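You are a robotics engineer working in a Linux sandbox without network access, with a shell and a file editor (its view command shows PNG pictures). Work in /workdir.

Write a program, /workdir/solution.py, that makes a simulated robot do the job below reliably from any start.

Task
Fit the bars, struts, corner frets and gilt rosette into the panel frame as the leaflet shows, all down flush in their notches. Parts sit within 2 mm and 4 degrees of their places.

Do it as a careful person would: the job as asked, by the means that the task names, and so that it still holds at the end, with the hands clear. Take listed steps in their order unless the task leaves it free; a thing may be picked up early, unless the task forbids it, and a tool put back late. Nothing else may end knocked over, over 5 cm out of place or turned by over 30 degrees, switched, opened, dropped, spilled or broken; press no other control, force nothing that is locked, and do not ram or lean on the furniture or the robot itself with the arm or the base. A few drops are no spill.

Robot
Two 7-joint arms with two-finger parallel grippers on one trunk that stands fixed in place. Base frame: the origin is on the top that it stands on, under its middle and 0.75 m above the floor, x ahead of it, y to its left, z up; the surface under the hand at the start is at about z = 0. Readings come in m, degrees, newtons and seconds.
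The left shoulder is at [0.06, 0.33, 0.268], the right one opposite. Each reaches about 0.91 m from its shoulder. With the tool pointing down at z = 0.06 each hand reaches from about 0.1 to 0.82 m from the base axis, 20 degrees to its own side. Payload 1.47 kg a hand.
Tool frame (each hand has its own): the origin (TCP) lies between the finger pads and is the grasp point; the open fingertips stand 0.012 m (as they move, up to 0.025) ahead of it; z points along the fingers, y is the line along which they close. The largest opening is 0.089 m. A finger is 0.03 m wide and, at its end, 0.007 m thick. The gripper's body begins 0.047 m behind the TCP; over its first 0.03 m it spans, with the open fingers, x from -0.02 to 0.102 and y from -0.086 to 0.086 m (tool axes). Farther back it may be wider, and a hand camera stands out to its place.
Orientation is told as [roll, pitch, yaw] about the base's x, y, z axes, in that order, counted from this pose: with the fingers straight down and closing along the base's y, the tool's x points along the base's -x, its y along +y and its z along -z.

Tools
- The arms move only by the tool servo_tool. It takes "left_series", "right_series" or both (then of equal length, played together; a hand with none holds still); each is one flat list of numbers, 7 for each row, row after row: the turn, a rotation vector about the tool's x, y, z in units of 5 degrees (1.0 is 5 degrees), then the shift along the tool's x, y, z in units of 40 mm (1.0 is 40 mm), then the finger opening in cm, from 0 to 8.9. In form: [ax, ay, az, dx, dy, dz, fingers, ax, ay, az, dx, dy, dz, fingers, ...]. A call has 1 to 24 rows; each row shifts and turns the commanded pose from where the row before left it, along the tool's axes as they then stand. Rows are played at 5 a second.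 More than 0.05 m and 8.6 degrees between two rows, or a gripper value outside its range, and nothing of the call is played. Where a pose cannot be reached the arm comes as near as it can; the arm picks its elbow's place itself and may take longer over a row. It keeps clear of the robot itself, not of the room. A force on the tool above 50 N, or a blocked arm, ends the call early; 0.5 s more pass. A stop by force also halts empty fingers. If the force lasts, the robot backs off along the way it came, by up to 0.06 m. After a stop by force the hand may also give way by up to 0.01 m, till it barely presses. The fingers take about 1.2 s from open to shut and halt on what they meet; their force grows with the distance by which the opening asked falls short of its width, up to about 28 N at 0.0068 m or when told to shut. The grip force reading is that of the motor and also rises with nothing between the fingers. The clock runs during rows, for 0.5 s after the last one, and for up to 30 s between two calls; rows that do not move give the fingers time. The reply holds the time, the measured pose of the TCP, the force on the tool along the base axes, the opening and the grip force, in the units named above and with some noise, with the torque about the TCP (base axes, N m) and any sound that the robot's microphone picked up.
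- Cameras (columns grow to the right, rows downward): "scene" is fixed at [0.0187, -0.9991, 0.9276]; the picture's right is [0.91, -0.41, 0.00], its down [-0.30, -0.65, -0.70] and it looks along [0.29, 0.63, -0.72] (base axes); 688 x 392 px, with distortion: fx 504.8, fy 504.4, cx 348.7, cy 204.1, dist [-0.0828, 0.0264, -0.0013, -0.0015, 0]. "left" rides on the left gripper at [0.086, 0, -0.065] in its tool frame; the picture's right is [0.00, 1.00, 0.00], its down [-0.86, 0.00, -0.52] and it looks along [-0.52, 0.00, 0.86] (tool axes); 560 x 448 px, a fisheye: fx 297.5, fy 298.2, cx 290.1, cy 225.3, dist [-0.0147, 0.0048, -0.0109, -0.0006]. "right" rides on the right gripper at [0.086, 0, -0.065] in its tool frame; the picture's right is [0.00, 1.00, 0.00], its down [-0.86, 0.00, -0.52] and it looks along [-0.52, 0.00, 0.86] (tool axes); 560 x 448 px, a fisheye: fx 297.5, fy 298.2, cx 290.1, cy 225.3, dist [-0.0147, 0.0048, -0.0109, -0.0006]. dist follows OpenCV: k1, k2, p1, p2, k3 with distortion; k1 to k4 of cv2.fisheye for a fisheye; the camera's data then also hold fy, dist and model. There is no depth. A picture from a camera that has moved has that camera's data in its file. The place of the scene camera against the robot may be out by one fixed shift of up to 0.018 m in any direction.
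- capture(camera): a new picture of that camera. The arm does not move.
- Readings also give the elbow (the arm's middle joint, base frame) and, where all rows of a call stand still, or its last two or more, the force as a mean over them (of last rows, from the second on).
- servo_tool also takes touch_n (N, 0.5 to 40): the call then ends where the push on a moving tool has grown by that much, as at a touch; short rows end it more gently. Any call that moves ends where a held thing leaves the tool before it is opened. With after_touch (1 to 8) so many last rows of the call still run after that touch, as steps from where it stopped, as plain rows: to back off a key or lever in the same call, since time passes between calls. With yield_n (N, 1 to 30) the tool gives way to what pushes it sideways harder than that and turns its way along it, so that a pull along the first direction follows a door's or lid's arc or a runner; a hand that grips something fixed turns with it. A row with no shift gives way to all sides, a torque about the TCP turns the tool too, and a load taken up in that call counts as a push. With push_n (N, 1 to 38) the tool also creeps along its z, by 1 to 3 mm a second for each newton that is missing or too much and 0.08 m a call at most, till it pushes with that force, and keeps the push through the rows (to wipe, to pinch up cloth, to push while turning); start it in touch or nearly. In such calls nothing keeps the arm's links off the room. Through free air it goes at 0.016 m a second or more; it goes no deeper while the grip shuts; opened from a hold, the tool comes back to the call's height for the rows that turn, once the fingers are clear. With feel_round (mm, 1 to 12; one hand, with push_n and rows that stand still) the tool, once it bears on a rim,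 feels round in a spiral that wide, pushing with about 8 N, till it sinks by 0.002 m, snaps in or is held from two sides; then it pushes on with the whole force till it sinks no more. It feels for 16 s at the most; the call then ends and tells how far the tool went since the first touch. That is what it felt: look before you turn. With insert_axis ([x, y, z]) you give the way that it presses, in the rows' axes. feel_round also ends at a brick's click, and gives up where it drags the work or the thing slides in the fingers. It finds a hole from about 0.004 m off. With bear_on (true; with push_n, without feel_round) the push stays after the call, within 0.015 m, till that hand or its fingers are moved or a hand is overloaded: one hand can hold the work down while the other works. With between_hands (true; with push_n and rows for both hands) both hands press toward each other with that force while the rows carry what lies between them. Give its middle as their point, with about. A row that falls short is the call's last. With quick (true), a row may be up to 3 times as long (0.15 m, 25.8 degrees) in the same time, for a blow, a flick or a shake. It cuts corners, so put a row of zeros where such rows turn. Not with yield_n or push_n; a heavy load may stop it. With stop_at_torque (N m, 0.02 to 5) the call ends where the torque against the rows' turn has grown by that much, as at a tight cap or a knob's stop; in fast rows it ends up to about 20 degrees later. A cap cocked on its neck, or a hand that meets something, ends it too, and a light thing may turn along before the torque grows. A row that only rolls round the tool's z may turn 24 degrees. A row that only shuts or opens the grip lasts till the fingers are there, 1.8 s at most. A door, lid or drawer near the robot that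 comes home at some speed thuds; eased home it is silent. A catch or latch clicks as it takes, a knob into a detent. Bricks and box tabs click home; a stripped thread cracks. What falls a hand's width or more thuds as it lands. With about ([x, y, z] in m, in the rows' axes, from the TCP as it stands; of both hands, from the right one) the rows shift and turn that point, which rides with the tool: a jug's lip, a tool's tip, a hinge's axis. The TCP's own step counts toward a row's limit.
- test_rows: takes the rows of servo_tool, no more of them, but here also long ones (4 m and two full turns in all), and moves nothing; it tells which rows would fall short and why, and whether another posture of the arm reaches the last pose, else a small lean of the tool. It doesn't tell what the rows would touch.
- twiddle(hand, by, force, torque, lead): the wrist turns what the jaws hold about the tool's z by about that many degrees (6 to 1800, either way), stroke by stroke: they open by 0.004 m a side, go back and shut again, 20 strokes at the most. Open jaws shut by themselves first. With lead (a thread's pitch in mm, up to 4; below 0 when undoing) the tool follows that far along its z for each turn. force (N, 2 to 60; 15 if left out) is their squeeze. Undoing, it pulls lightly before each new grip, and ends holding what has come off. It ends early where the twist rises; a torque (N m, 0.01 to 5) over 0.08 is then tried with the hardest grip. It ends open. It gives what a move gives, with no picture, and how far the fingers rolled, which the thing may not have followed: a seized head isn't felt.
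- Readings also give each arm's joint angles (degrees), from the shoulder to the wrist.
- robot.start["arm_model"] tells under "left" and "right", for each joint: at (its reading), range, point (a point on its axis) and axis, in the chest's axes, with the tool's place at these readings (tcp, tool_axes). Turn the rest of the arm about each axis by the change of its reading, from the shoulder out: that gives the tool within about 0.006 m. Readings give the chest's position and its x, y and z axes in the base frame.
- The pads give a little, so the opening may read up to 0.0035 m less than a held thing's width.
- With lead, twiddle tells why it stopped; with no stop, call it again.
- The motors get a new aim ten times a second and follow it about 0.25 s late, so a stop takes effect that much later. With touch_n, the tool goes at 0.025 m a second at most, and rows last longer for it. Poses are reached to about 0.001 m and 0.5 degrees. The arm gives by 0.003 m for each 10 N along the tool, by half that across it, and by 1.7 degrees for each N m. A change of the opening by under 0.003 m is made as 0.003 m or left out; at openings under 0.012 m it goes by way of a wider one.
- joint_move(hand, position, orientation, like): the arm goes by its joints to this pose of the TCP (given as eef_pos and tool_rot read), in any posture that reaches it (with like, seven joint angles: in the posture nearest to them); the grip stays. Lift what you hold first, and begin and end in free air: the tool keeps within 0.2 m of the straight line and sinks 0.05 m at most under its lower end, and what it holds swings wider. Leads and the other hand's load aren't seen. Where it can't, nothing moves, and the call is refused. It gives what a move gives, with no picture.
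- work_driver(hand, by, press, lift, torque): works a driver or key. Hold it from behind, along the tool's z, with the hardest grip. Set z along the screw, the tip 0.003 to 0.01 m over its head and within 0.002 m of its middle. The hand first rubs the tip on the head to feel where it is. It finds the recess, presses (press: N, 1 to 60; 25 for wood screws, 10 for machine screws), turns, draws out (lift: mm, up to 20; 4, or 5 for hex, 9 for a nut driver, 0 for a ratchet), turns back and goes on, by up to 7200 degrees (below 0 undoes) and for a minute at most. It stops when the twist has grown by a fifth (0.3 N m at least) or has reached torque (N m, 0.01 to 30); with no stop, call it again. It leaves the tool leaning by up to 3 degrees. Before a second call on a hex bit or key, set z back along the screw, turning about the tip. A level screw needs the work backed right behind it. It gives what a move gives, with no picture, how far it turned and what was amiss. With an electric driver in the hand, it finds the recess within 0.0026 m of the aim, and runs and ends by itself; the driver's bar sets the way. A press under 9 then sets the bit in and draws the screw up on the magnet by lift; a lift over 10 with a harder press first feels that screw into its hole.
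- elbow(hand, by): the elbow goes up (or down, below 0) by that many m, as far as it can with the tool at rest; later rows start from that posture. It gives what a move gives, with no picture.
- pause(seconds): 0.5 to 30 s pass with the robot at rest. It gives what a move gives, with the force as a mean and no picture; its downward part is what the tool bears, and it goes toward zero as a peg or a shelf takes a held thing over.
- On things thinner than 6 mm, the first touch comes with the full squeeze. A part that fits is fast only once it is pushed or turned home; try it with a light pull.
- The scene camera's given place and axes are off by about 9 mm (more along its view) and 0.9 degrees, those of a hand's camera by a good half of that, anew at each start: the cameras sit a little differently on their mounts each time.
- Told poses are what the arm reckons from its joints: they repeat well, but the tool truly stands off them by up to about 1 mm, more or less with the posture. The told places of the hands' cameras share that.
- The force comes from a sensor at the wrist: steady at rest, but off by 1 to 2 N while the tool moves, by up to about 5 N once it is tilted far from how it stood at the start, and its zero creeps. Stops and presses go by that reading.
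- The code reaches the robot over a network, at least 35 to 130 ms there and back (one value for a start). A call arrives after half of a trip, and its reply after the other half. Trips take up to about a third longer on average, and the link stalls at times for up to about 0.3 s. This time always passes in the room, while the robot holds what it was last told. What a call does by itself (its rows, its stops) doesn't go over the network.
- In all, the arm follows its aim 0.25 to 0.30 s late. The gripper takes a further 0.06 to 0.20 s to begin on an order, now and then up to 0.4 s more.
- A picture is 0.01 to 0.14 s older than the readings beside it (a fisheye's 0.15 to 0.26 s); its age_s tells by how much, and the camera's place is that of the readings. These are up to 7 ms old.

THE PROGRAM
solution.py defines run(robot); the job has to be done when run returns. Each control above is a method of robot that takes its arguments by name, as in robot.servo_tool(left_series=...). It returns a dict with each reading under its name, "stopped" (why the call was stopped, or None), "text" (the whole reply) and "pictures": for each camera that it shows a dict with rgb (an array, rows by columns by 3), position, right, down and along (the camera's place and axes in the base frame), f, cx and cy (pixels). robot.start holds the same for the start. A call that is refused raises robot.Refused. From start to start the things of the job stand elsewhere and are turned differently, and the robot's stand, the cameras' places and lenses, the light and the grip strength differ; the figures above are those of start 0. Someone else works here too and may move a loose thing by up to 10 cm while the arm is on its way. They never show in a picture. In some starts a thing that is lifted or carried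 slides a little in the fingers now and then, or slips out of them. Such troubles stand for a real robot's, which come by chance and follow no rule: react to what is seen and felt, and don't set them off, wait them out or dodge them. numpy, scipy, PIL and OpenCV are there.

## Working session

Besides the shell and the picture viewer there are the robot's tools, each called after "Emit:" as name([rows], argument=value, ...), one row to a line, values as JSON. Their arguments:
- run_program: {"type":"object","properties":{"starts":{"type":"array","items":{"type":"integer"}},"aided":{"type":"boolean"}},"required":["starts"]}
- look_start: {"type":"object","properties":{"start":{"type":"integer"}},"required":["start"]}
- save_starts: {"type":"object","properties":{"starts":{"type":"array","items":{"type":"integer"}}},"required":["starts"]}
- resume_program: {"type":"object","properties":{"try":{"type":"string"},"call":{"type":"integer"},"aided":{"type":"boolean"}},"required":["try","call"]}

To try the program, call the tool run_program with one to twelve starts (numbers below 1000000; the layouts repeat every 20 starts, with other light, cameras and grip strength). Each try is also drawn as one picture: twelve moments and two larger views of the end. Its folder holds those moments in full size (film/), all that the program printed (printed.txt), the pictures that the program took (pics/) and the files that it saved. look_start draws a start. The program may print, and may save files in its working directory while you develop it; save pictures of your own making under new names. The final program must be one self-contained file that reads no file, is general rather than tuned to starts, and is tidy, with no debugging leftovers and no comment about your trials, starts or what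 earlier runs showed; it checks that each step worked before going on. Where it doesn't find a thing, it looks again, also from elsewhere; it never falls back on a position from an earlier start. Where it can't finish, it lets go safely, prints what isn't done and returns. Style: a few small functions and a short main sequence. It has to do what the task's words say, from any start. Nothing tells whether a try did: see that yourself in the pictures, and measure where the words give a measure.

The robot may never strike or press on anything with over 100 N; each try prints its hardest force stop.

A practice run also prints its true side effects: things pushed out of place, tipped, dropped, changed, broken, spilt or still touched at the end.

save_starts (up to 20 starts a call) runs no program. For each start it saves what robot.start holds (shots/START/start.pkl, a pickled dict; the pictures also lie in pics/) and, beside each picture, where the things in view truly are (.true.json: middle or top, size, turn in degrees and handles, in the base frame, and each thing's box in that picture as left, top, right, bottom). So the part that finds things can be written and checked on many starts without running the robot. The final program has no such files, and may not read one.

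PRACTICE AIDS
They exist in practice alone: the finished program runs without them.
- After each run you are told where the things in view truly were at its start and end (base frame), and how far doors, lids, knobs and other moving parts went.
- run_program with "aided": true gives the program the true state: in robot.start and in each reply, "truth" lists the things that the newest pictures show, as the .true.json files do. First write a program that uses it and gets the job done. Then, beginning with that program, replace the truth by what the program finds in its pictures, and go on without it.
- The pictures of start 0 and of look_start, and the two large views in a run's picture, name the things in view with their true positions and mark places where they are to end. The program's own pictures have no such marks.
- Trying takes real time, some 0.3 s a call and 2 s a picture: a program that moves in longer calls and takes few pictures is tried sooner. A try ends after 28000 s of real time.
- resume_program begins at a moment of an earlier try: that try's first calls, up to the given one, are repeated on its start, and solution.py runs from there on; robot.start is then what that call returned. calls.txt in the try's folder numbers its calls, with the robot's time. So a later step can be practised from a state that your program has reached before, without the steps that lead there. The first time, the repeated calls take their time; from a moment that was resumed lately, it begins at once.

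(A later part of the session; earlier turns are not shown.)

```bash
cd /workdir && ls -la . src runs 2>/dev/null | head -120 && cat mk.sh
```

```text
.:
total 196
drwxr-xr-x  9 agent agent  4096 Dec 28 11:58 .
drwxr-xr-x 22 root  root   4096 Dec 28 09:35 ..
-rw-r--r--  1 agent agent   617 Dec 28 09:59 cal13.pkl
-rw-r--r--  1 agent agent  1534 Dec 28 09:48 dev.py
-rw-r--r--  1 agent agent   374 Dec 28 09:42 dump.py
-rw-r--r--  1 agent agent  1977 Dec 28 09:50 explib.py
-rw-r--r--  1 agent agent  2017 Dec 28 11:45 lib.py
-rw-r--r--  1 agent agent   140 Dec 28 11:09 mk.sh
drwxr-xr-x  2 agent agent  4096 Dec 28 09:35 pics
drwxr-xr-x 21 agent agent  4096 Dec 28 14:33 runs
drwxr-xr-x 22 agent agent  4096 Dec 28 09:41 shots
-rw-r--r--  1 agent agent   709 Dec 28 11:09 show.py
-rw-r--r--  1 agent agent 53548 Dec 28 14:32 solution.py
drwxr-xr-x  2 agent agent  4096 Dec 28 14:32 src
drwxr-xr-x  2 agent agent  4096 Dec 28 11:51 src_v1
drwxr-xr-x  3 agent agent  4096 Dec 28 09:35 start0
-rw-r--r--  1 agent agent   732 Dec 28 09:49 t1.py
-rw-r--r--  1 agent agent   395 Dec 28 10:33 t10.py
-rw-r--r--  1 agent agent   926 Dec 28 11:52 t11.py
-rw-r--r--  1 agent agent  1664 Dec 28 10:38 t12.py
-rw-r--r--  1 agent agent  2296 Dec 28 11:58 t13.py
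-rw-r--r--  1 agent agent   656 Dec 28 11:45 t14.py
-rw-r--r--  1 agent agent   198 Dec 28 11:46 t15.py
-rw-r--r--  1 agent agent  1003 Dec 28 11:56 t16.py
-rw-r--r--  1 agent agent  1529 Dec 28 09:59 t2.py
-rw-r--r--  1 agent agent  2767 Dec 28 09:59 t3.py
-rw-r--r--  1 agent agent  2059 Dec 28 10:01 t4.py
-rw-r--r--  1 agent agent   470 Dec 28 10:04 t5.py
-rw-r--r--  1 agent agent   357 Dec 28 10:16 t6.py
-rw-r--r--  1 agent agent  1456 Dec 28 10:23 t7.py
-rw-r--r--  1 agent agent   887 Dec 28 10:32 t8.py
-rw-r--r--  1 agent agent   395 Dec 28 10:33 t9.py
-rw-r--r--  1 agent agent   685 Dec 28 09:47 tile.py
drwxr-xr-x  2 agent agent  4096 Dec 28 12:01 v
-rw-r--r--  1 agent agent  5966 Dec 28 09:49 vis0.py

runs:
total 100
drwxr-xr-x 21 agent agent  4096 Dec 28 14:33 .
drwxr-xr-x  9 agent agent  4096 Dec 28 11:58 ..
drwxr-xr-x  3 agent agent  4096 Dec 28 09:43 002_start19
drwxr-xr-x  4 agent agent  4096 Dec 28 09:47 003_start1
drwxr-xr-x  4 agent agent  4096 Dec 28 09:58 004_start13
drwxr-xr-x  4 agent agent  4096 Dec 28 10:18 005_start0
drwxr-xr-x  4 agent agent  4096 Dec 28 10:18 005_start12
drwxr-xr-x  4 agent agent  4096 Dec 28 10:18 005_start14
drwxr-xr-x  4 agent agent  4096 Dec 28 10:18 005_start18
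drwxr-xr-x  4 agent agent  4096 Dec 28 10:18 005_start19
drwxr-xr-x  4 agent agent  4096 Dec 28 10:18 005_start2
drwxr-xr-x  4 agent agent  4096 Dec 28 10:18 005_start3
drwxr-xr-x  4 agent agent  4096 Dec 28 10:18 005_start7
drwxr-xr-x  4 agent agent  4096 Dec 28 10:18 005_start8
drwxr-xr-x  4 agent agent  4096 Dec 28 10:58 006_start4
drwxr-xr-x  4 agent agent  4096 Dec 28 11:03 007_start4
drwxr-xr-x  4 agent agent  4096 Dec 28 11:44 008_start5
drwxr-xr-x  4 agent agent 12288 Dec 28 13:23 009_start24
drwxr-xr-x  4 agent agent 12288 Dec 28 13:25 009_start25
drwxr-xr-x  3 agent agent  4096 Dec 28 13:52 010_start25
drwxr-xr-x  4 agent agent  4096 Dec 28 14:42 011_start25

src:
total 88
drwxr-xr-x 2 agent agent  4096 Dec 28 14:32 .
drwxr-xr-x 9 agent agent  4096 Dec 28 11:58 ..
-rw-r--r-- 1 agent agent  9147 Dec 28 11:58 a_geom.py
-rw-r--r-- 1 agent agent 10012 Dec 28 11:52 b_view.py
-rw-r--r-- 1 agent agent  7549 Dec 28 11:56 c_find.py
-rw-r--r-- 1 agent agent  5290 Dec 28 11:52 d_hand.py
-rw-r--r-- 1 agent agent  7322 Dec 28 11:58 e_plan.py
-rw-r--r-- 1 agent agent  2099 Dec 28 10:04 exp1.py
-rw-r--r-- 1 agent agent  1464 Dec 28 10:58 exp2.py
-rw-r--r-- 1 agent agent   765 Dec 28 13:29 exp3.py
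-rw-r--r-- 1 agent agent  2063 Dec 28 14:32 exp4.py
-rw-r--r-- 1 agent agent 11672 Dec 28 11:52 f_job.py
-rw-r--r-- 1 agent agent   493 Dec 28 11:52 z_debug.txt
cat src/[a-y]_*.py src/z_debug.txt > solution.py; python3 -c "import ast;ast.parse(open('/workdir/solution.py').read())"; wc -l solution.py
```

```bash
cd /workdir && cat src/a_geom.py src/b_view.py
```

```text
"""Fit bars, struts, corner frets and rosette into the lattice panel frame.

The hand cameras are calibrated on the frame. Parts are found by their outlines and measured by
their edges, then picked up, let into their notches by feel and checked, in the leaflet's order.
Poses are 4 x 4 matrices, lengths are metres; only the drawings of the parts are in millimetres.
"""
import itertools
from collections import namedtuple

import cv2
import numpy as np
from numpy.linalg import inv, norm
from scipy.spatial.transform import Rotation

DEBUG = False
MM, DEG = 0.001, np.pi / 180
UP = np.array([0.0, 0.0, 1.0])
DOWN = np.diag([-1.0, 1.0, -1.0, 1.0])


class Setback(Exception):
    """A step did not work out; the caller looks again and tries anew."""


# ---------------------------------------------------------------- poses

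def pose(place=(0, 0, 0), turn=(0, 0, 0)):
    """The pose at a place with a rotation vector; a stack of either gives a stack of poses."""
    T = np.zeros(np.broadcast_shapes(np.shape(place), np.shape(turn))[:-1] + (4, 4))
    T[..., :3, :3], T[..., :3, 3], T[..., 3, 3] = Rotation.from_rotvec(turn).as_matrix(), place, 1
    return T


def spin(degrees):
    return pose(turn=UP * degrees * DEG)


def rotvec(T):
    return Rotation.from_matrix(T[..., :3, :3]).as_rotvec()


def apply(T, points):
    """Points moved by a pose, or by each pose of a stack."""
    return points @ np.swapaxes(T[..., :3, :3], -1, -2) + T[..., None, :3, 3]


def nudge(T, step):
    """T shifted by step[:3] and turned about its own origin by step[3:], both in base axes."""
    T = T.copy()
    T[:3, :3] = Rotation.from_rotvec(step[3:]).as_matrix() @ T[:3, :3]
    T[:3, 3] += step[:3]
    return T


def raised(T, height):
    return pose(UP * height) @ T


def gap_between(A, B):
    """Distance and angle between two poses."""
    return norm(A[:3, 3] - B[:3, 3]), norm(rotvec(inv(A) @ B))


def shortest_turn(a, b):
    """Rotation vector that lays unit vector a onto unit vector b."""
    axis = np.cross(a, b)
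    return axis / (norm(axis) + 1e-12) * np.arctan2(norm(axis), a @ b)


def wrapped(angle):
    return (angle + np.pi) % (2 * np.pi) - np.pi


# ---------------------------------------------------------------- shapes

def as_boxes(rows):
    """Rows (x0, x1, y0, y1, z0, z1) in mm as an array [box, low or high, axis]."""
    return np.array(rows, float).reshape(-1, 3, 2).transpose(0, 2, 1) * MM


def distance(boxes, points):
    """Signed distance of points from a union of boxes."""
    best = np.full(points.shape[:-1], np.inf)
    for low, high in boxes:
        out = np.maximum(low - points, points - high)
        best = np.minimum(best, norm(np.maximum(out, 0), axis=-1) + np.minimum(out.max(-1), 0))
    return best


def lattice(*axes):
    return np.stack(np.meshgrid(*axes, indexing="ij"), -1).reshape(-1, len(axes)).astype(float)


def spread(low, high, step):
    count = max(1, round((high - low) / step))
    return low + (np.arange(count) + 0.5) / count * (high - low)


def convex_edges(boxes, step):
    """Samples of the outer edges of a union of boxes: [sample, (point, along, outward), axis]."""
    found = []
    for low, high in boxes:
        for a in range(3):
            along = np.eye(3)[a]
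            quadrants = lattice(*[[0] if k == a else [-1, 1] for k in range(3)])
            points = lattice(*[spread(low[k] + MM, high[k] - MM, step) if k == a else [low[k], high[k]]
                               for k in range(3)])
            filled = distance(boxes, points[:, None] + 1e-5 * quadrants) < 0
            found += [(p, along, -quadrants[f][0]) for p, f in zip(points, filled) if f.sum() == 1]
    return np.array(found)


def skin(boxes, step):
    """Samples of the surface of a union of boxes, and their outward normals times their areas."""
    points, normals = [], []
    for (low, high), a, sign in itertools.product(boxes, range(3), (-1, 1)):
        face = lattice(*[[(low, high)[sign > 0][k]] if k == a else spread(low[k], high[k], step) for k in range(3)])
        outward, area = sign * np.eye(3)[a], np.prod(np.delete(high - low, a)) / len(face)
        face = face[distance(boxes, face + 1e-5 * outward) > 0]
        points, normals = points + list(face), normals + [outward * area] * len(face)
    return np.array(points), np.array(normals)


def rail(upper, lower):
    """A stick 12 wide and 18 high along x, from the spans of its upper and its lower half."""
    return [(a, b, -6, 6, 0, 9) for a, b in upper] + [(a, b, -6, 6, -9, 0) for a, b in lower]


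def notched(end, notches, width=12.8):
    marks = [-end] + [at + side * width / 2 for at in notches for side in (-1, 1)] + [end]
    return list(zip(marks[::2], marks[1::2]))


def quarters(rows, count):
    """The boxes together with their copies turned by quarter turns about z."""
    if count == 0:
        return []
    return rows + quarters([(-y1, -y0, x0, x1, z0, z1) for x0, x1, y0, y1, z0, z1 in rows], count - 1)


def pinch(x, y, turn, cost, width=12, z=4.5):
    """Two faces for the pads, width apart round (x, y, z); at turn 0 the fingers shut along y."""
    return Pinch(np.array([x, y, z]) * MM, spin(turn)[:3, 1], width * MM, cost)


Pinch = namedtuple("Pinch", "centre axis width cost")
Part = namedtuple("Part", "shape T")


class Shape:
    """A thing made of boxes, with its origin at the middle height of the finished lattice.

    Places are where it belongs in the frame, twins the turns that leave it looking the same,
    overturns those that leave it looking nearly so, and sides the ways it can lie half overturned.
    """

    def __init__(self, name, rows, rounded=(), pinches=(), places=(), symmetry=1, overturns=(), sides=()):
        self.name, self.pinches = name, pinches
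        self.boxes = as_boxes(list(rows) + list(rounded))
        edges = convex_edges(as_boxes(rows), 2.5 * MM)
        self.edges = edges[distance(as_boxes(rounded), edges[:, 0]) > 2 * MM]
        self.skin, self.normals = skin(self.boxes, 7 * MM)
        self.middle = self.skin.mean(0)
        self.places = [spin(turn) @ pose((x * MM, y * MM, 0)) for x, y, turn in places]
        self.twins = [spin(360 / symmetry * k) for k in range(symmetry)]
        self.overturns = [pose(turn=np.array(turn) * DEG) for turn in [(0, 0, 0), *overturns]]
        self.sides = [pose(UP * -3 * MM, np.array(turn) * DEG) for turn in sides]


def frame_shapes():
    """The frame, and the same with only the bold line where its walls meet the paper."""
    side = [(116, 128.2, -128.2, 128.2, -13, 9), (110, 116, -116, 116, -13, 0)]
    side += [(110, 116, a, b, 0, 9) for a, b in notched(116, (-79, -42, 0, 42, 79), 13.2)]
    whole, bold = [Shape("frame", quarters(side, 4)) for _ in range(2)]
    whole.edges = whole.edges[whole.edges[:, 0, 2] > -7 * MM]
    foot = np.array([((0.11, y, -0.009), (0, 1, 0), (-1, 0, 1)) for y in spread(-0.107, 0.107, 2 * MM)])
    bold.edges = np.concatenate([foot @ spin(90 * k)[:3, :3].T for k in range(4)])
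    whole.edges = np.concatenate([whole.edges, bold.edges])
    return whole, bold


FRAME, PAPER = frame_shapes()
FRAME_HEIGHT = 0.025
BOARD = as_boxes([(-900, 900, -900, 900, -90, -25), (-165, 165, -390, 390, -25, -13)])
BACKING = as_boxes([(-129, 129, -129, 129, -13, -9)])

ROLLS = [(90, 0, 0), (270, 0, 0), (180, 0, 0)]
BAR_ENDS = [pinch(s * way, 0, 0, cost) for s, cost in ((62, 4), (92, 9)) for way in (1, -1)]
NOTCHED = Shape("notched bar", rail(notched(114.8, (-42, 0, 42)), [(-109.5, 109.5)]),
                pinches=[pinch(21, 0, 0, 0), pinch(-21, 0, 0, 0)] + BAR_ENDS,
                places=[(0, 42, 90), (0, 42, 270)], symmetry=2, overturns=ROLLS)
BRIDGING = Shape("bridging bar", rail(notched(114.8, [0]), notched(109.5, (-42, 42))),
                 pinches=[pinch(15, 0, 0, 0), pinch(-15, 0, 0, 0)] + BAR_ENDS,
                 places=[(0, 42, 0), (0, 42, 180)], symmetry=2, overturns=ROLLS)
STRUT = Shape("strut", rail([(-35.8, 35.8)], [(-30.5, 30.5)]),
              pinches=[pinch(s, 0, 0, abs(s) / 8) for s in (0, -20, 20)] + [pinch(0, 0, 90, 2, 71.6)],
              places=[(79, 0, turn) for turn in (0, 90, 180, 270)], symmetry=2, overturns=ROLLS, sides=ROLLS[:2])
FRET = Shape("corner fret", rail([(-6, 35.8)], [(-6, 30.5)]) + [(-6, 6, 6, 35.8, 0, 9), (-6, 6, 6, 30.5, -9, 0)],
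             pinches=[p for s in (23.5, 27) for p in (pinch(s, 0, 0, s / 8 - 3), pinch(0, s, 90, s / 8 - 3))]
             + [pinch(14.9, 0, 90, 2, 41.8), pinch(0, 14.9, 0, 2, 41.8), pinch(14.9, 14.9, 45, 2, 59.1)],
             places=[(79, 79, turn) for turn in (0, 90, 180, 270)],
             overturns=[(127.28, 127.28, 0)], sides=[(90, 0, 0), (0, -90, 0)])
ROSETTE = Shape("rosette", quarters(rail([(6, 41)], [(6, 35.5)]), 4) + rail([(-6, 6)], [(-6, 6)]),
                rounded=quarters([(10, 17, -10, 10, 9, 20)], 4) + [(-10, 10, -10, 10, 9, 22)],
                pinches=[pinch(0, 0, turn, 0, 37, 15) for turn in (0, 45, 90, 135)]
                + [pinch(35 * x, 35 * y, 90 * y, 5) for x, y in ((1, 0), (0, 1), (-1, 0), (0, -1))],
                places=[(0, 0, 0)], symmetry=4)
ORDER = [NOTCHED, BRIDGING, STRUT, FRET, ROSETTE]
BARS = ORDER[:2]


# ---------------------------------------------------------------- pictures

def sample(image, pixels):
    """The image's values at an array of pixels; zero outside it."""
    count = pixels.size // 2
    rows = np.resize(pixels.astype(np.float32), (count // 1000 + 1, 1000, 2))
    values = cv2.remap(image, rows, None, cv2.INTER_LINEAR).reshape(-1, *image.shape[2:])
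    return values[:count].reshape(pixels.shape[:-1] + image.shape[2:])


def hidden(boxes, T, eye, points):
    """Which points a thing at pose T hides from the eye."""
    start = apply(inv(T), eye[None])
    ray = (apply(inv(T), points) - start)[:, None] + 1e-12
    enter, leave = (boxes[:, 0] - start) / ray, (boxes[:, 1] - start) / ray
    near, far = np.minimum(enter, leave).max(-1), np.maximum(enter, leave).min(-1)
    return ((near < far) & (near < 1) & (far > 0)).any(-1)


def fingertip(opening):
    """How far the fingertips stand ahead of the TCP."""
    return np.interp(opening, np.array([0, 12, 30, 45, 65, 89]) * MM, [24.3, 25, 24.8, 23.4, 20, 12.3]) * MM


def gripper_outline(opening):
    """Boxes in the tool frame that cover what the hand camera sees of its own gripper."""
    inner, tip = opening / 2 / MM - 0.8, fingertip(opening) / MM
    rows = [(-16, 16, inner, inner + 9, -30, tip + 1), (-16, 16, inner, inner + 14, -30, tip - 15),
            (-17, 18, inner, inner + 21, -60, tip - 39), (-17, 18, inner, 80, -60, tip - 50)]
    rows += [(x0, x1, -y1, -y0, z0, z1) for x0, x1, y0, y1, z0, z1 in rows]
    return as_boxes(rows + [(-30, 30, -70, 70, -60, -41)])


class View:
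    """One picture of a hand camera, with the pose T that the camera truly had."""

    def __init__(self, picture, tool, opening, mount):
        self.lens, self.tool, self.opening = picture, tool, opening
        self.image = 16 * np.sqrt(picture["rgb"].astype(np.float32) + 3)
        axes = Rotation.from_matrix(np.array([picture[k] for k in ("right", "down", "along")]).T)
        self.told = pose(picture["position"], axes.as_rotvec())
        self.mount(mount)

    def mount(self, offset):
        """Take on the camera's offset from its told pose, and mask the gripper and the lens rim."""
        self.T = self.told @ pose(offset[:3], offset[3:])
        self.clear = np.zeros(self.image.shape[:2], np.float32)
        cv2.circle(self.clear, (round(self.lens["cx"]), round(self.lens["cy"])), round(self.lens["f"] * 0.98), 1, -1)
        self.clear[self.outline(gripper_outline(self.opening), self.tool)] = 0

    def pixel(self, points):
        lens = self.lens
        q = (points - self.T[:3, 3]) @ self.T[:3, :3]
        radius = np.hypot(q[..., 0], q[..., 1]) + 1e-12
        angle = np.minimum(np.arctan2(radius, q[..., 2]), 1.3)
        scale = angle * np.polyval([*lens["dist"][::-1], 1], angle ** 2) / radius
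        return np.stack([lens["f"] * scale * q[..., 0] + lens["cx"], lens["fy"] * scale * q[..., 1] + lens["cy"]], -1)

    def outline(self, boxes, T):
        """The pixels that boxes at pose T cover."""
        mask = np.zeros(self.image.shape[:2], np.uint8)
        for low, high in boxes:
            long = np.argmax(high - low)
            cuts = np.linspace(low[long], high[long], 2 + int((high - low)[long] / 0.02))
            for piece in zip(cuts, cuts[1:]):
                corners = lattice(*[piece if k == long else (low[k], high[k]) for k in range(3)])
                hull = cv2.convexHull((self.pixel(apply(T, corners)) * 16).astype(np.int32))
                cv2.fillConvexPoly(mask, hull, 1, shift=4)
        return mask > 0

    def flat(self, image, corner, size, step):
        """The picture as a map [x, y] of the level plane through corner."""
        cells = lattice(np.arange(size[0]), np.arange(size[1]), [0]).reshape(*size, 3)
        return sample(image, self.pixel(corner + cells * step))


# ---------------------------------------------------------------- fitting edges

def measure(view, shape, T, reach, others=()):
    """Seek the shape's visible edges within reach pixels of where pose T puts them.

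    Gives the edge points, the pixels that each moves across its edge per metre of shift,
    the offsets found in pixels, and how distinct each find is (0 to 1).
    """
    points = apply(T, shape.edges[:, 0])
    along, outward = shape.edges[:, 1] @ T[:3, :3].T, shape.edges[:, 2] @ T[:3, :3].T
    seen = np.nonzero(sample(view.clear, view.pixel(points)) > 0.99)[0]
    for other, at in [(shape, T), *others]:
        seen = seen[~hidden(other.boxes, at, view.T[:3, 3], points[seen] + 0.2 * MM * outward[seen])]
    if not len(seen):
        return np.zeros((0, 3)), np.zeros((0, 3)), np.zeros(0), np.zeros(0)
    points, pixels = points[seen], view.pixel(points[seen])
    slope = np.stack([(view.pixel(points + 1e-5 * axis) - pixels) / 1e-5 for axis in np.eye(3)], -1)
    tangent = np.einsum("nij,nj->ni", slope, along[seen])
    tangent /= norm(tangent, axis=1, keepdims=True)
    normal = tangent[:, ::-1] * [1, -1]
    steps = np.arange(-reach - 1.5, reach + 1.6, 0.5)
    strip = normal[:, None, None] * steps[:, None, None] + tangent[:, None, None] * np.arange(-2, 3)[:, None]
    profile = sample(view.image, pixels[:, None, None] + strip).mean(2)
    change = norm(profile[:, 4:] - profile[:, :-4], axis=-1)
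    before, here, after, steps = change[:, :-2], change[:, 1:-1], change[:, 2:], steps[3:-3]
    merit = (here >= before) * (here > after) * np.sqrt(here) * np.exp(-0.7 * (steps / reach) ** 2)
    best = np.arange(len(merit)), merit.argmax(1)
    before, here, after = before[best], here[best], after[best]
    offset = steps[best[1]] + 0.25 * np.clip((before - after) / np.minimum(before - 2 * here + after, -1e-6), -1, 1)
    weight = (merit[best] > 0) * here ** 2 / (here ** 2 + 15 ** 2)
    return points, np.einsum("ni,nij->nj", normal, slope), offset, weight


def levers(points, slope, centre):
    """Pixels of edge movement per shift and per turn about centre."""
    return np.c_[slope, np.cross(points - centre, slope)]


def robust_step(A, offset, weight, so_far, sigma, reach):
    """Least squares that sheds outliers and keeps so_far + step within about sigma of zero."""
    step, stiffness = np.zeros(A.shape[1]), 1 / np.square(sigma)
    for slack in (1.0, 0.7, 0.5, 0.33, 0.33):
        w = 0.3 * weight / (1 + ((offset - A @ step) / (slack * reach)) ** 2) ** 2
        step = np.linalg.solve(A.T @ (A * w[:, None]) + np.diag(stiffness), A.T @ (w * offset) - stiffness * so_far)
    return step


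def fit(views, shape, T, sigma, reaches, others=(), axes=np.eye(3)):
    """Refine pose T on the edges in the views; sigma is its freedom along and about the axes."""
    basis, total, start = np.kron(np.eye(2), axes), np.zeros(6), T
    for reach in reaches:
        points, slope, offset, weight = map(np.concatenate, zip(*[measure(v, shape, T, reach, others) for v in views]))
        total += robust_step(levers(points, slope, T[:3, 3]) @ basis, offset, weight, total, sigma, reach)
        T = nudge(start, basis @ total)
    return T


def support(views, shape, T, others=()):
    """The share of the visible edges that the pictures show where pose T puts them, and their number."""
    _, _, offset, weight = map(np.concatenate, zip(*[measure(v, shape, T, 2.5, others) for v in views]))
    return np.sum(weight * np.exp(-0.5 * offset ** 2)) / max(len(weight), 1), len(weight)


def firmness(views, shape, T, others=()):
    """The support of the edges along the shape's x and of those along its y."""
    _, slope, offset, weight = map(np.concatenate, zip(*[measure(v, shape, T, 2.5, others) for v in views]))
    across = np.abs(slope @ T[:3, :2]).argmax(1)
    return [(round(float(np.sum((weight * np.exp(-0.5 * offset ** 2))[across == k]) / max((across == k).sum(), 1)), 2), int((across == k).sum())) for k in (0, 1)]


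def fit_mount(views, shape, frame, mount, reaches, seated):
    """Refine the camera's offset and the frame's pose together; each view may stray a little."""
    sigma = [0.008] * 3 + [0.01] * 3 + [0.02, 0.02, 3e-4, 1e-4, 1e-4, 0.1] + ([4e-4] * 3 + [1e-3] * 3) * len(views)
    total, start = np.r_[mount, np.zeros(len(sigma) - 6)], frame
    for reach in reaches:
        blocks = []
        for k, view in enumerate(views, 2):
            view.mount(total[:6])
            view.T = nudge(view.T, total[6 * k:6 * k + 6])
            points, slope, offset, weight = measure(view, shape, frame, reach, [(s, frame @ T) for s, T in seated])
            A = np.zeros((len(points), len(total)))
            A[:, 6 * k:6 * k + 6] = by_camera = -levers(points, slope, view.T[:3, 3])
            A[:, :6] = by_camera @ np.kron(np.eye(2), view.T[:3, :3])
            A[:, 6:12] = levers(points, slope, frame[:3, 3])
            blocks.append((A, offset, weight))
        total += robust_step(*map(np.concatenate, zip(*blocks)), total, sigma, reach)
        frame = nudge(start, total[6:12])
    return frame, total[:6]


def spot_frame(view):
    """Rough pose of the frame, a pale square in a dark rim, or None."""
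    step, size = 3 * MM, (261, 261)
    corner = np.r_[view.T[:2, 3] - 0.39, 0.02]
    shade = 2 * np.log(view.flat(view.image.mean(2), corner, size, step) + 1)
    clear = view.flat(view.clear, corner, size, step)
    cells = lattice(np.arange(-60, 61), np.arange(-60, 61), [0]) * step
    best = 0.55, None
    for turn in range(-45, 45, 3):
        sides = []
        for side in range(4):
            x, y = apply(spin(-turn - 90 * side), cells).T[:2].reshape(2, 121, 121)
            bands = [((abs(x - at) < 0.007) & (abs(y) < 0.1)).astype(np.float32) for at in (0.095, 0.119)]
            pale, dark = [cv2.filter2D(shade * clear, -1, b) / (cv2.filter2D(clear, -1, b) + 3) for b in bands]
            sides.append(pale - dark)
        contrast = np.min(sides, 0)
        cell = np.unravel_index(contrast.argmax(), size)
        if contrast[cell] > best[0]:
            best = contrast[cell], pose([*(corner[:2] + np.array(cell) * step), FRAME_HEIGHT]) @ spin(turn)
    return best[1]
```

```bash
cd /workdir && cat src/c_find.py src/d_hand.py
```

```text
# ---------------------------------------------------------------- finding parts

RANDOM = np.random.default_rng(0)


def paper_colour(view, frame):
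    cells = lattice(spread(-0.1, 0.1, 0.008), spread(-0.1, 0.1, 0.008), [-0.009])
    colours = sample(view.image, view.pixel(apply(frame, cells)))
    return np.median(colours[colours[:, 1] >= np.percentile(colours[:, 1], 70)], 0)


def woodiness(view, paper):
    """Per pixel: 1 for red wood or gold, -1 for anything else, 0 where unsure."""
    red, green, blue = 2 * np.log(cv2.GaussianBlur(view.image, (0, 0), 0.8) / paper).transpose(2, 0, 1)
    redder = (red - green) / np.interp(green, [-2.5, -1, 0], [0.4, 0.2, 0.08]) - 1
    golden = np.min([green - blue - 0.4, red - green + 0.1, green + 1.3], 0) / 0.3
    return (np.interp(np.maximum(redder, golden), [-1, 0, 0.4], [-1, 0, 1]) * view.clear).astype(np.float32)


def explain(views, part):
    """Take a known thing out of the views' wood maps."""
    for view in views:
        taken = cv2.dilate(view.outline(part.shape.boxes, part.T).astype(np.uint8), np.ones((3, 3))) > 0
        view.wood[taken & ((view.wood < 0) if part.shape is FRAME else (view.wood > 0))] = 0


def cover(views, shape, poses, count=np.positive):
    """For each pose, the wood maps summed over the area that the shape would show."""
    points, total = apply(poses, shape.skin), 0
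    for view in views:
        rays = apply(inv(poses), view.T[None, :3, 3])[:, 0] - shape.middle
        facing = np.maximum(rays / norm(rays, axis=1, keepdims=True) @ shape.normals.T, 0)
        total = total + (facing * count(sample(view.wood, view.pixel(points)))).sum(1)
    return total * (points[..., 2].min(1) > -4 * MM)


def ground(work, points):
    """Height of the table, board or paper under points."""
    on_board, on_paper = [(np.abs((points - T[:3, 3]) @ T[:3, :2]) < size).all(-1)
                          for T, size in ((work.board, (0.165, 0.39)), (work.frame, 0.11))]
    return 0.012 * on_board + 0.004 * on_paper


def climb(work, views, shape, spot, flat):
    """Poses of the shape through a spot that cover the most wood, by random climbing; the best first."""
    count, middle = 400 if flat else 900, shape.middle
    turns = UP * RANDOM.uniform(-np.pi, np.pi, (count, 1)) if flat else Rotation.random(count, RANDOM).as_rotvec()
    poses = pose(spot, turns) @ pose(-shape.skin[RANDOM.integers(len(shape.skin), size=count)])
    if flat:
        poses[:, 2, 3] = ground(work, apply(poses, middle[None])[:, 0]) + 9 * MM
    spans = shape.skin.var(0)
    freedom = np.r_[(spans / 0.006 ** 2) ** 0.25, 1 / np.sqrt(spans.sum() - spans)] * ([1, 1, 0, 0, 0, 1] if flat else 1)
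    scores = cover(views, shape, poses)
    for size in np.geomspace(5 * MM, 0.8 * MM, 30 if flat else 70):
        best = np.argsort(-scores)[:max(int(count * (size / (10 * MM)) ** 2), 16)]
        poses, scores = poses[best], scores[best]
        steps = RANDOM.uniform(-1, 1, (len(poses), 6)) ** 5 * 4 * size * freedom
        trials = poses @ pose(middle + steps[:, :3], steps[:, 3:]) @ pose(-middle)
        gains = cover(views, shape, trials) - scores
        poses[gains > 0], scores = trials[gains > 0], scores + np.maximum(gains, 0)
    return poses[np.argsort(-scores)]


def distinct(shape, poses, count):
    """The first few poses that differ clearly from each other."""
    kept = []
    for T in poses:
        if all(distance(shape.boxes, apply(inv(other) @ T, shape.skin)).max() > 4 * MM for other in kept):
            kept.append(T)
    return kept[:count]


def refined(views, part, others, flat):
    """The part fitted to its edges; a flat one only slides and turns about the vertical."""
    others, T = [o for o in others if norm(o.T[:3, 3] - part.T[:3, 3]) < 0.25], part.T
    sigma = np.r_[[2 * MM] * 3, [6 * DEG] * 3] * ([1, 1, 0.1, 1e-3, 1e-3, 1] if flat else 1)
    for reaches in ((5, 4, 3), (3, 2)):
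        T = fit(views, part.shape, T, sigma, reaches, others)
    return Part(part.shape, T), *support(views, part.shape, T, others)


def at_rest(work, part):
    """Whether a part can lie so: on the table in front of the leaflet, on the board or on things there."""
    points = apply(part.T, part.shape.skin)
    middle = points.mean(0)
    if any(np.mean(distance(shape.boxes, apply(inv(T), points)) < MM) > 0.5 for shape, T in work.things()):
        return False
    low = points[:, 2].min() < (0.037 if ground(work, middle) else 0.004) and middle[2] < 0.06
    return low and middle[0] < work.board[0, 3] + 0.2


def guesses(work, views, spot, flat):
    """Parts that could be the wood at a spot, along with those that look much like them."""
    parts = [Part(shape, T) for shape in ORDER for T in distinct(shape, climb(work, views, shape, spot, flat), 2)]
    areas = np.array([cover(views, shape, T[None])[0] for shape, T in parts])
    parts = [part for part, area in zip(parts, areas) if area > 0.75 * areas.max()]
    parts += [Part(other, T) for shape, T in parts if shape in BARS for other in BARS if other is not shape]
    return parts if flat else [Part(shape, T @ over) for shape, T in parts for over in shape.overturns]


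def identify(work, views, spot):
    """The part that best explains the wood at a spot, or None. Flat and upright is the likeliest."""
    best = 0, None, 0
    for flat in (True, False):
        for guess in guesses(work, views, spot, flat):
            part, edges, count = refined(views, guess, work.things(), flat)
            wood, whole = [cover(views, part.shape, part.T[None], way)[0] for way in (np.positive, np.abs)]
            merit = ((edges - 0.3) * count + wood / 60e-6) * (1 if flat else 0.85) * (1 if part.T[2, 2] > 0.7 else 0.93)
            if DEBUG: print('   ', flat, part.shape.name, part.T[:3, 3] * 1e3, part.T[2, :3], round(wood * 1e6), round(wood / (whole + 1e-9), 2), round(edges, 2), count, round(merit))
            if wood > max(1.7 - 2 * edges, 0.25) * whole and edges > 0.42 and merit > best[0] and at_rest(work, part):
                best = merit, part, edges
        if best[2] > 0.55 and best[1].T[2, 3] > 0.018:
            break
    if best[1]: log('   found', best[1].shape.name, best[1].T[:3, 3] * 1e3, best[1].T[2, :3], best[2])
    return best[1]


def find_loose(work, views):
    """Note the parts that the views show, apart from the seated ones."""
    work.loose = []
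    for view in views:
        view.wood = woodiness(view, work.paper)
    for thing in work.things():
        explain(views, thing)
    cells = lattice(spread(-0.28, 0.195, 5 * MM), spread(-0.13, 0.56, 5 * MM) * work.hand.side, [-0.015, -0.005, 0.005, 0.015])
    cells = apply(work.board, cells)
    pixels = [view.pixel(cells) for view in views]
    ranges = np.array([norm(cells - v.T[:3, 3], axis=1) + 9 * (sample(v.clear, p) < 1) for v, p in zip(views, pixels)])
    used = (ranges <= np.sort(ranges, 0)[5]) & (ranges < 9)
    untried = used.sum(0) >= 2
    for _ in range(35):
        votes = sum(sample(cv2.GaussianBlur(v.wood, (0, 0), 2), p) * u for v, p, u in zip(views, pixels, used))
        votes *= untried / (used.sum(0) + 0.5)
        best = votes.argmax()
        if votes[best] < 0.45:
            break
        if DEBUG: print('spot', cells[best] * 1e3, votes[best], np.nonzero(used[:, best])[0])
        part = identify(work, [view for view, u in zip(views, used[:, best]) if u], cells[best])
        if part:
            work.loose.append(part)
            explain(views, part)
        untried &= norm((cells - cells[best])[:, :2], axis=1) > (0.005 if part else 0.025)


# ---------------------------------------------------------------- hands

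WIDE = 0.089


def tool_pose(place, yaw, pitch=0):
    """The tool pointing down; a pitch above 0 makes its camera look more steeply down."""
    return pose(place) @ spin(yaw) @ pose(turn=(0, pitch * DEG, 0)) @ DOWN


def lean_and_yaw(T):
    """Split the tool's orientation into a yaw and a lean (a level rotation vector) after it."""
    lean = shortest_turn(-UP, T[:3, 2])
    upright = pose(turn=-lean) @ T @ DOWN
    return lean, np.arctan2(upright[1, 0], upright[0, 0])


class Hand:
    """One arm with its gripper and camera, and what it has seen in its own coordinates."""

    def __init__(self, robot, name):
        self.robot, self.name, self.reading = robot, name, robot.start
        self.side = 1 if name == "left" else -1
        self.shoulder = np.array(robot.start["arm_model"][name]["point"][1]) + robot.start["chest position"]
        self.opening, self.aim, self.calls, self.mount = WIDE, self.tool, 1, np.zeros(6)

    def read(self, what):
        return np.array(self.reading[f"{self.name}_{what}"])

    @property
    def tool(self):
        turn = Rotation.from_euler("xyz", self.read("tool_rot"), degrees=True)
        return pose(self.read("eef_pos"), turn.as_rotvec()) @ DOWN

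    def twist(self, T):
        """About how far the wrist is turned from the middle of its range with the tool at T."""
        away = (T[:3, 3] - 0.25 * T[:3, 2] - self.shoulder)[:2]
        return wrapped(lean_and_yaw(T)[1] - np.arctan2(away[1], away[0]) - np.pi)

    def way(self, goal, pace, unwind=False):
        """Poses from the present aim to goal, pace metres apart at most."""
        (lean0, yaw0), (lean1, yaw1) = lean_and_yaw(self.aim), lean_and_yaw(goal)
        turn, start = wrapped(yaw1 - yaw0), self.aim[:3, 3]
        if unwind:
            needed = self.twist(goal) - self.side * self.read("joint angles")[6] * DEG
            turn += 2 * np.pi * round((needed - turn) / (2 * np.pi))
        shift = goal[:3, 3] - start
        count = int(np.ceil(max(norm(shift) / pace, (abs(turn) + norm(lean1 - lean0)) / (8 * DEG), 1)))
        return [pose(start + shift * k, lean0 + (lean1 - lean0) * k) @ pose(turn=UP * (yaw0 + turn * k)) @ DOWN
                for k in np.arange(1, count + 1) / count]

    def play(self, poses, **options):
        """Send the tool through the poses; tells whether a touch or a fault stopped it.

        Rows count from the commanded pose, which is followed here by reckoning: the readings
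        scatter round it, so they only correct it by their running mean since the last stop.
        """
        for first in range(0, len(poses), 24):
            rows = []
            for after in poses[first:first + 24]:
                step, self.aim = inv(self.aim) @ after, after
                rows += [*(rotvec(step) / (5 * DEG)), *(step[:3, 3] / 0.04), self.opening * 100]
            self.reading = self.robot.servo_tool(**{f"{self.name}_series": [float(x) for x in rows]}, **options)
            error = np.r_[self.tool[:3, 3] - self.aim[:3, 3], rotvec(self.tool @ inv(self.aim))]
            log('   play', len(rows) // 7, options, self.tool[:3, 3] * 1e3, 'err', error[:3] * 1e3, error[3:] / DEG, 'F', self.read('ft_force'), self.read('ft_torque'), self.read('finger_gap'), self.reading['clock'], (self.reading['stopped'] or '')[:90], [l for l in self.reading['text'].split('\n') if 'sound' in l or 'hear' in l] or '')
            if self.reading["stopped"] or "push_n" in options:
                self.aim, self.calls = self.tool, 1
                return bool(self.reading["stopped"])
            if first + 24 >= len(poses) and norm(self.read("ft_force")) < 2:
                self.calls = min(self.calls + 1, 6)
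                self.aim = nudge(self.aim, error / self.calls)
        return False

    def move(self, goal, pace=0.04, unwind=False):
        """Go through free air; with unwind the wrist takes the way round that keeps it in its range."""
        stopped = self.play(self.way(goal, pace, unwind) + [goal])
        shift, turn = gap_between(self.tool, goal)
        if stopped or shift > 4 * MM or turn > 3 * DEG:
            self.aim, self.calls = self.tool, 1
            raise Setback(f"the {self.name} hand fell short of its goal")

    def feel(self, goal, newtons, pace=0.004):
        """Go straight toward goal until something pushes back; tells whether something did."""
        return self.play(self.way(goal, pace), touch_n=newtons)

    def fingers(self, opening):
        """Open or shut the fingers; gives the gap they come to."""
        self.opening = opening
        self.play([self.aim])
        return float(self.read("finger_gap"))

    def look(self):
        picture = self.robot.capture(camera=self.name)["pictures"][self.name]
        return View(picture, self.tool, float(self.read("finger_gap")), self.mount)

    def rise(self, height):
        """Go straight up until the fingertips are at least that high."""
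        lacking = height - apply(self.aim, UP[None] * fingertip(0))[0, 2]
        if lacking > 0:
            self.move(raised(self.aim, lacking), pace=0.02)

    def park(self):
        self.rise(0.15)
        self.move(tool_pose((0.36, 0.4 * self.side, 0.27), 180 + 90 * self.side), unwind=True)
```

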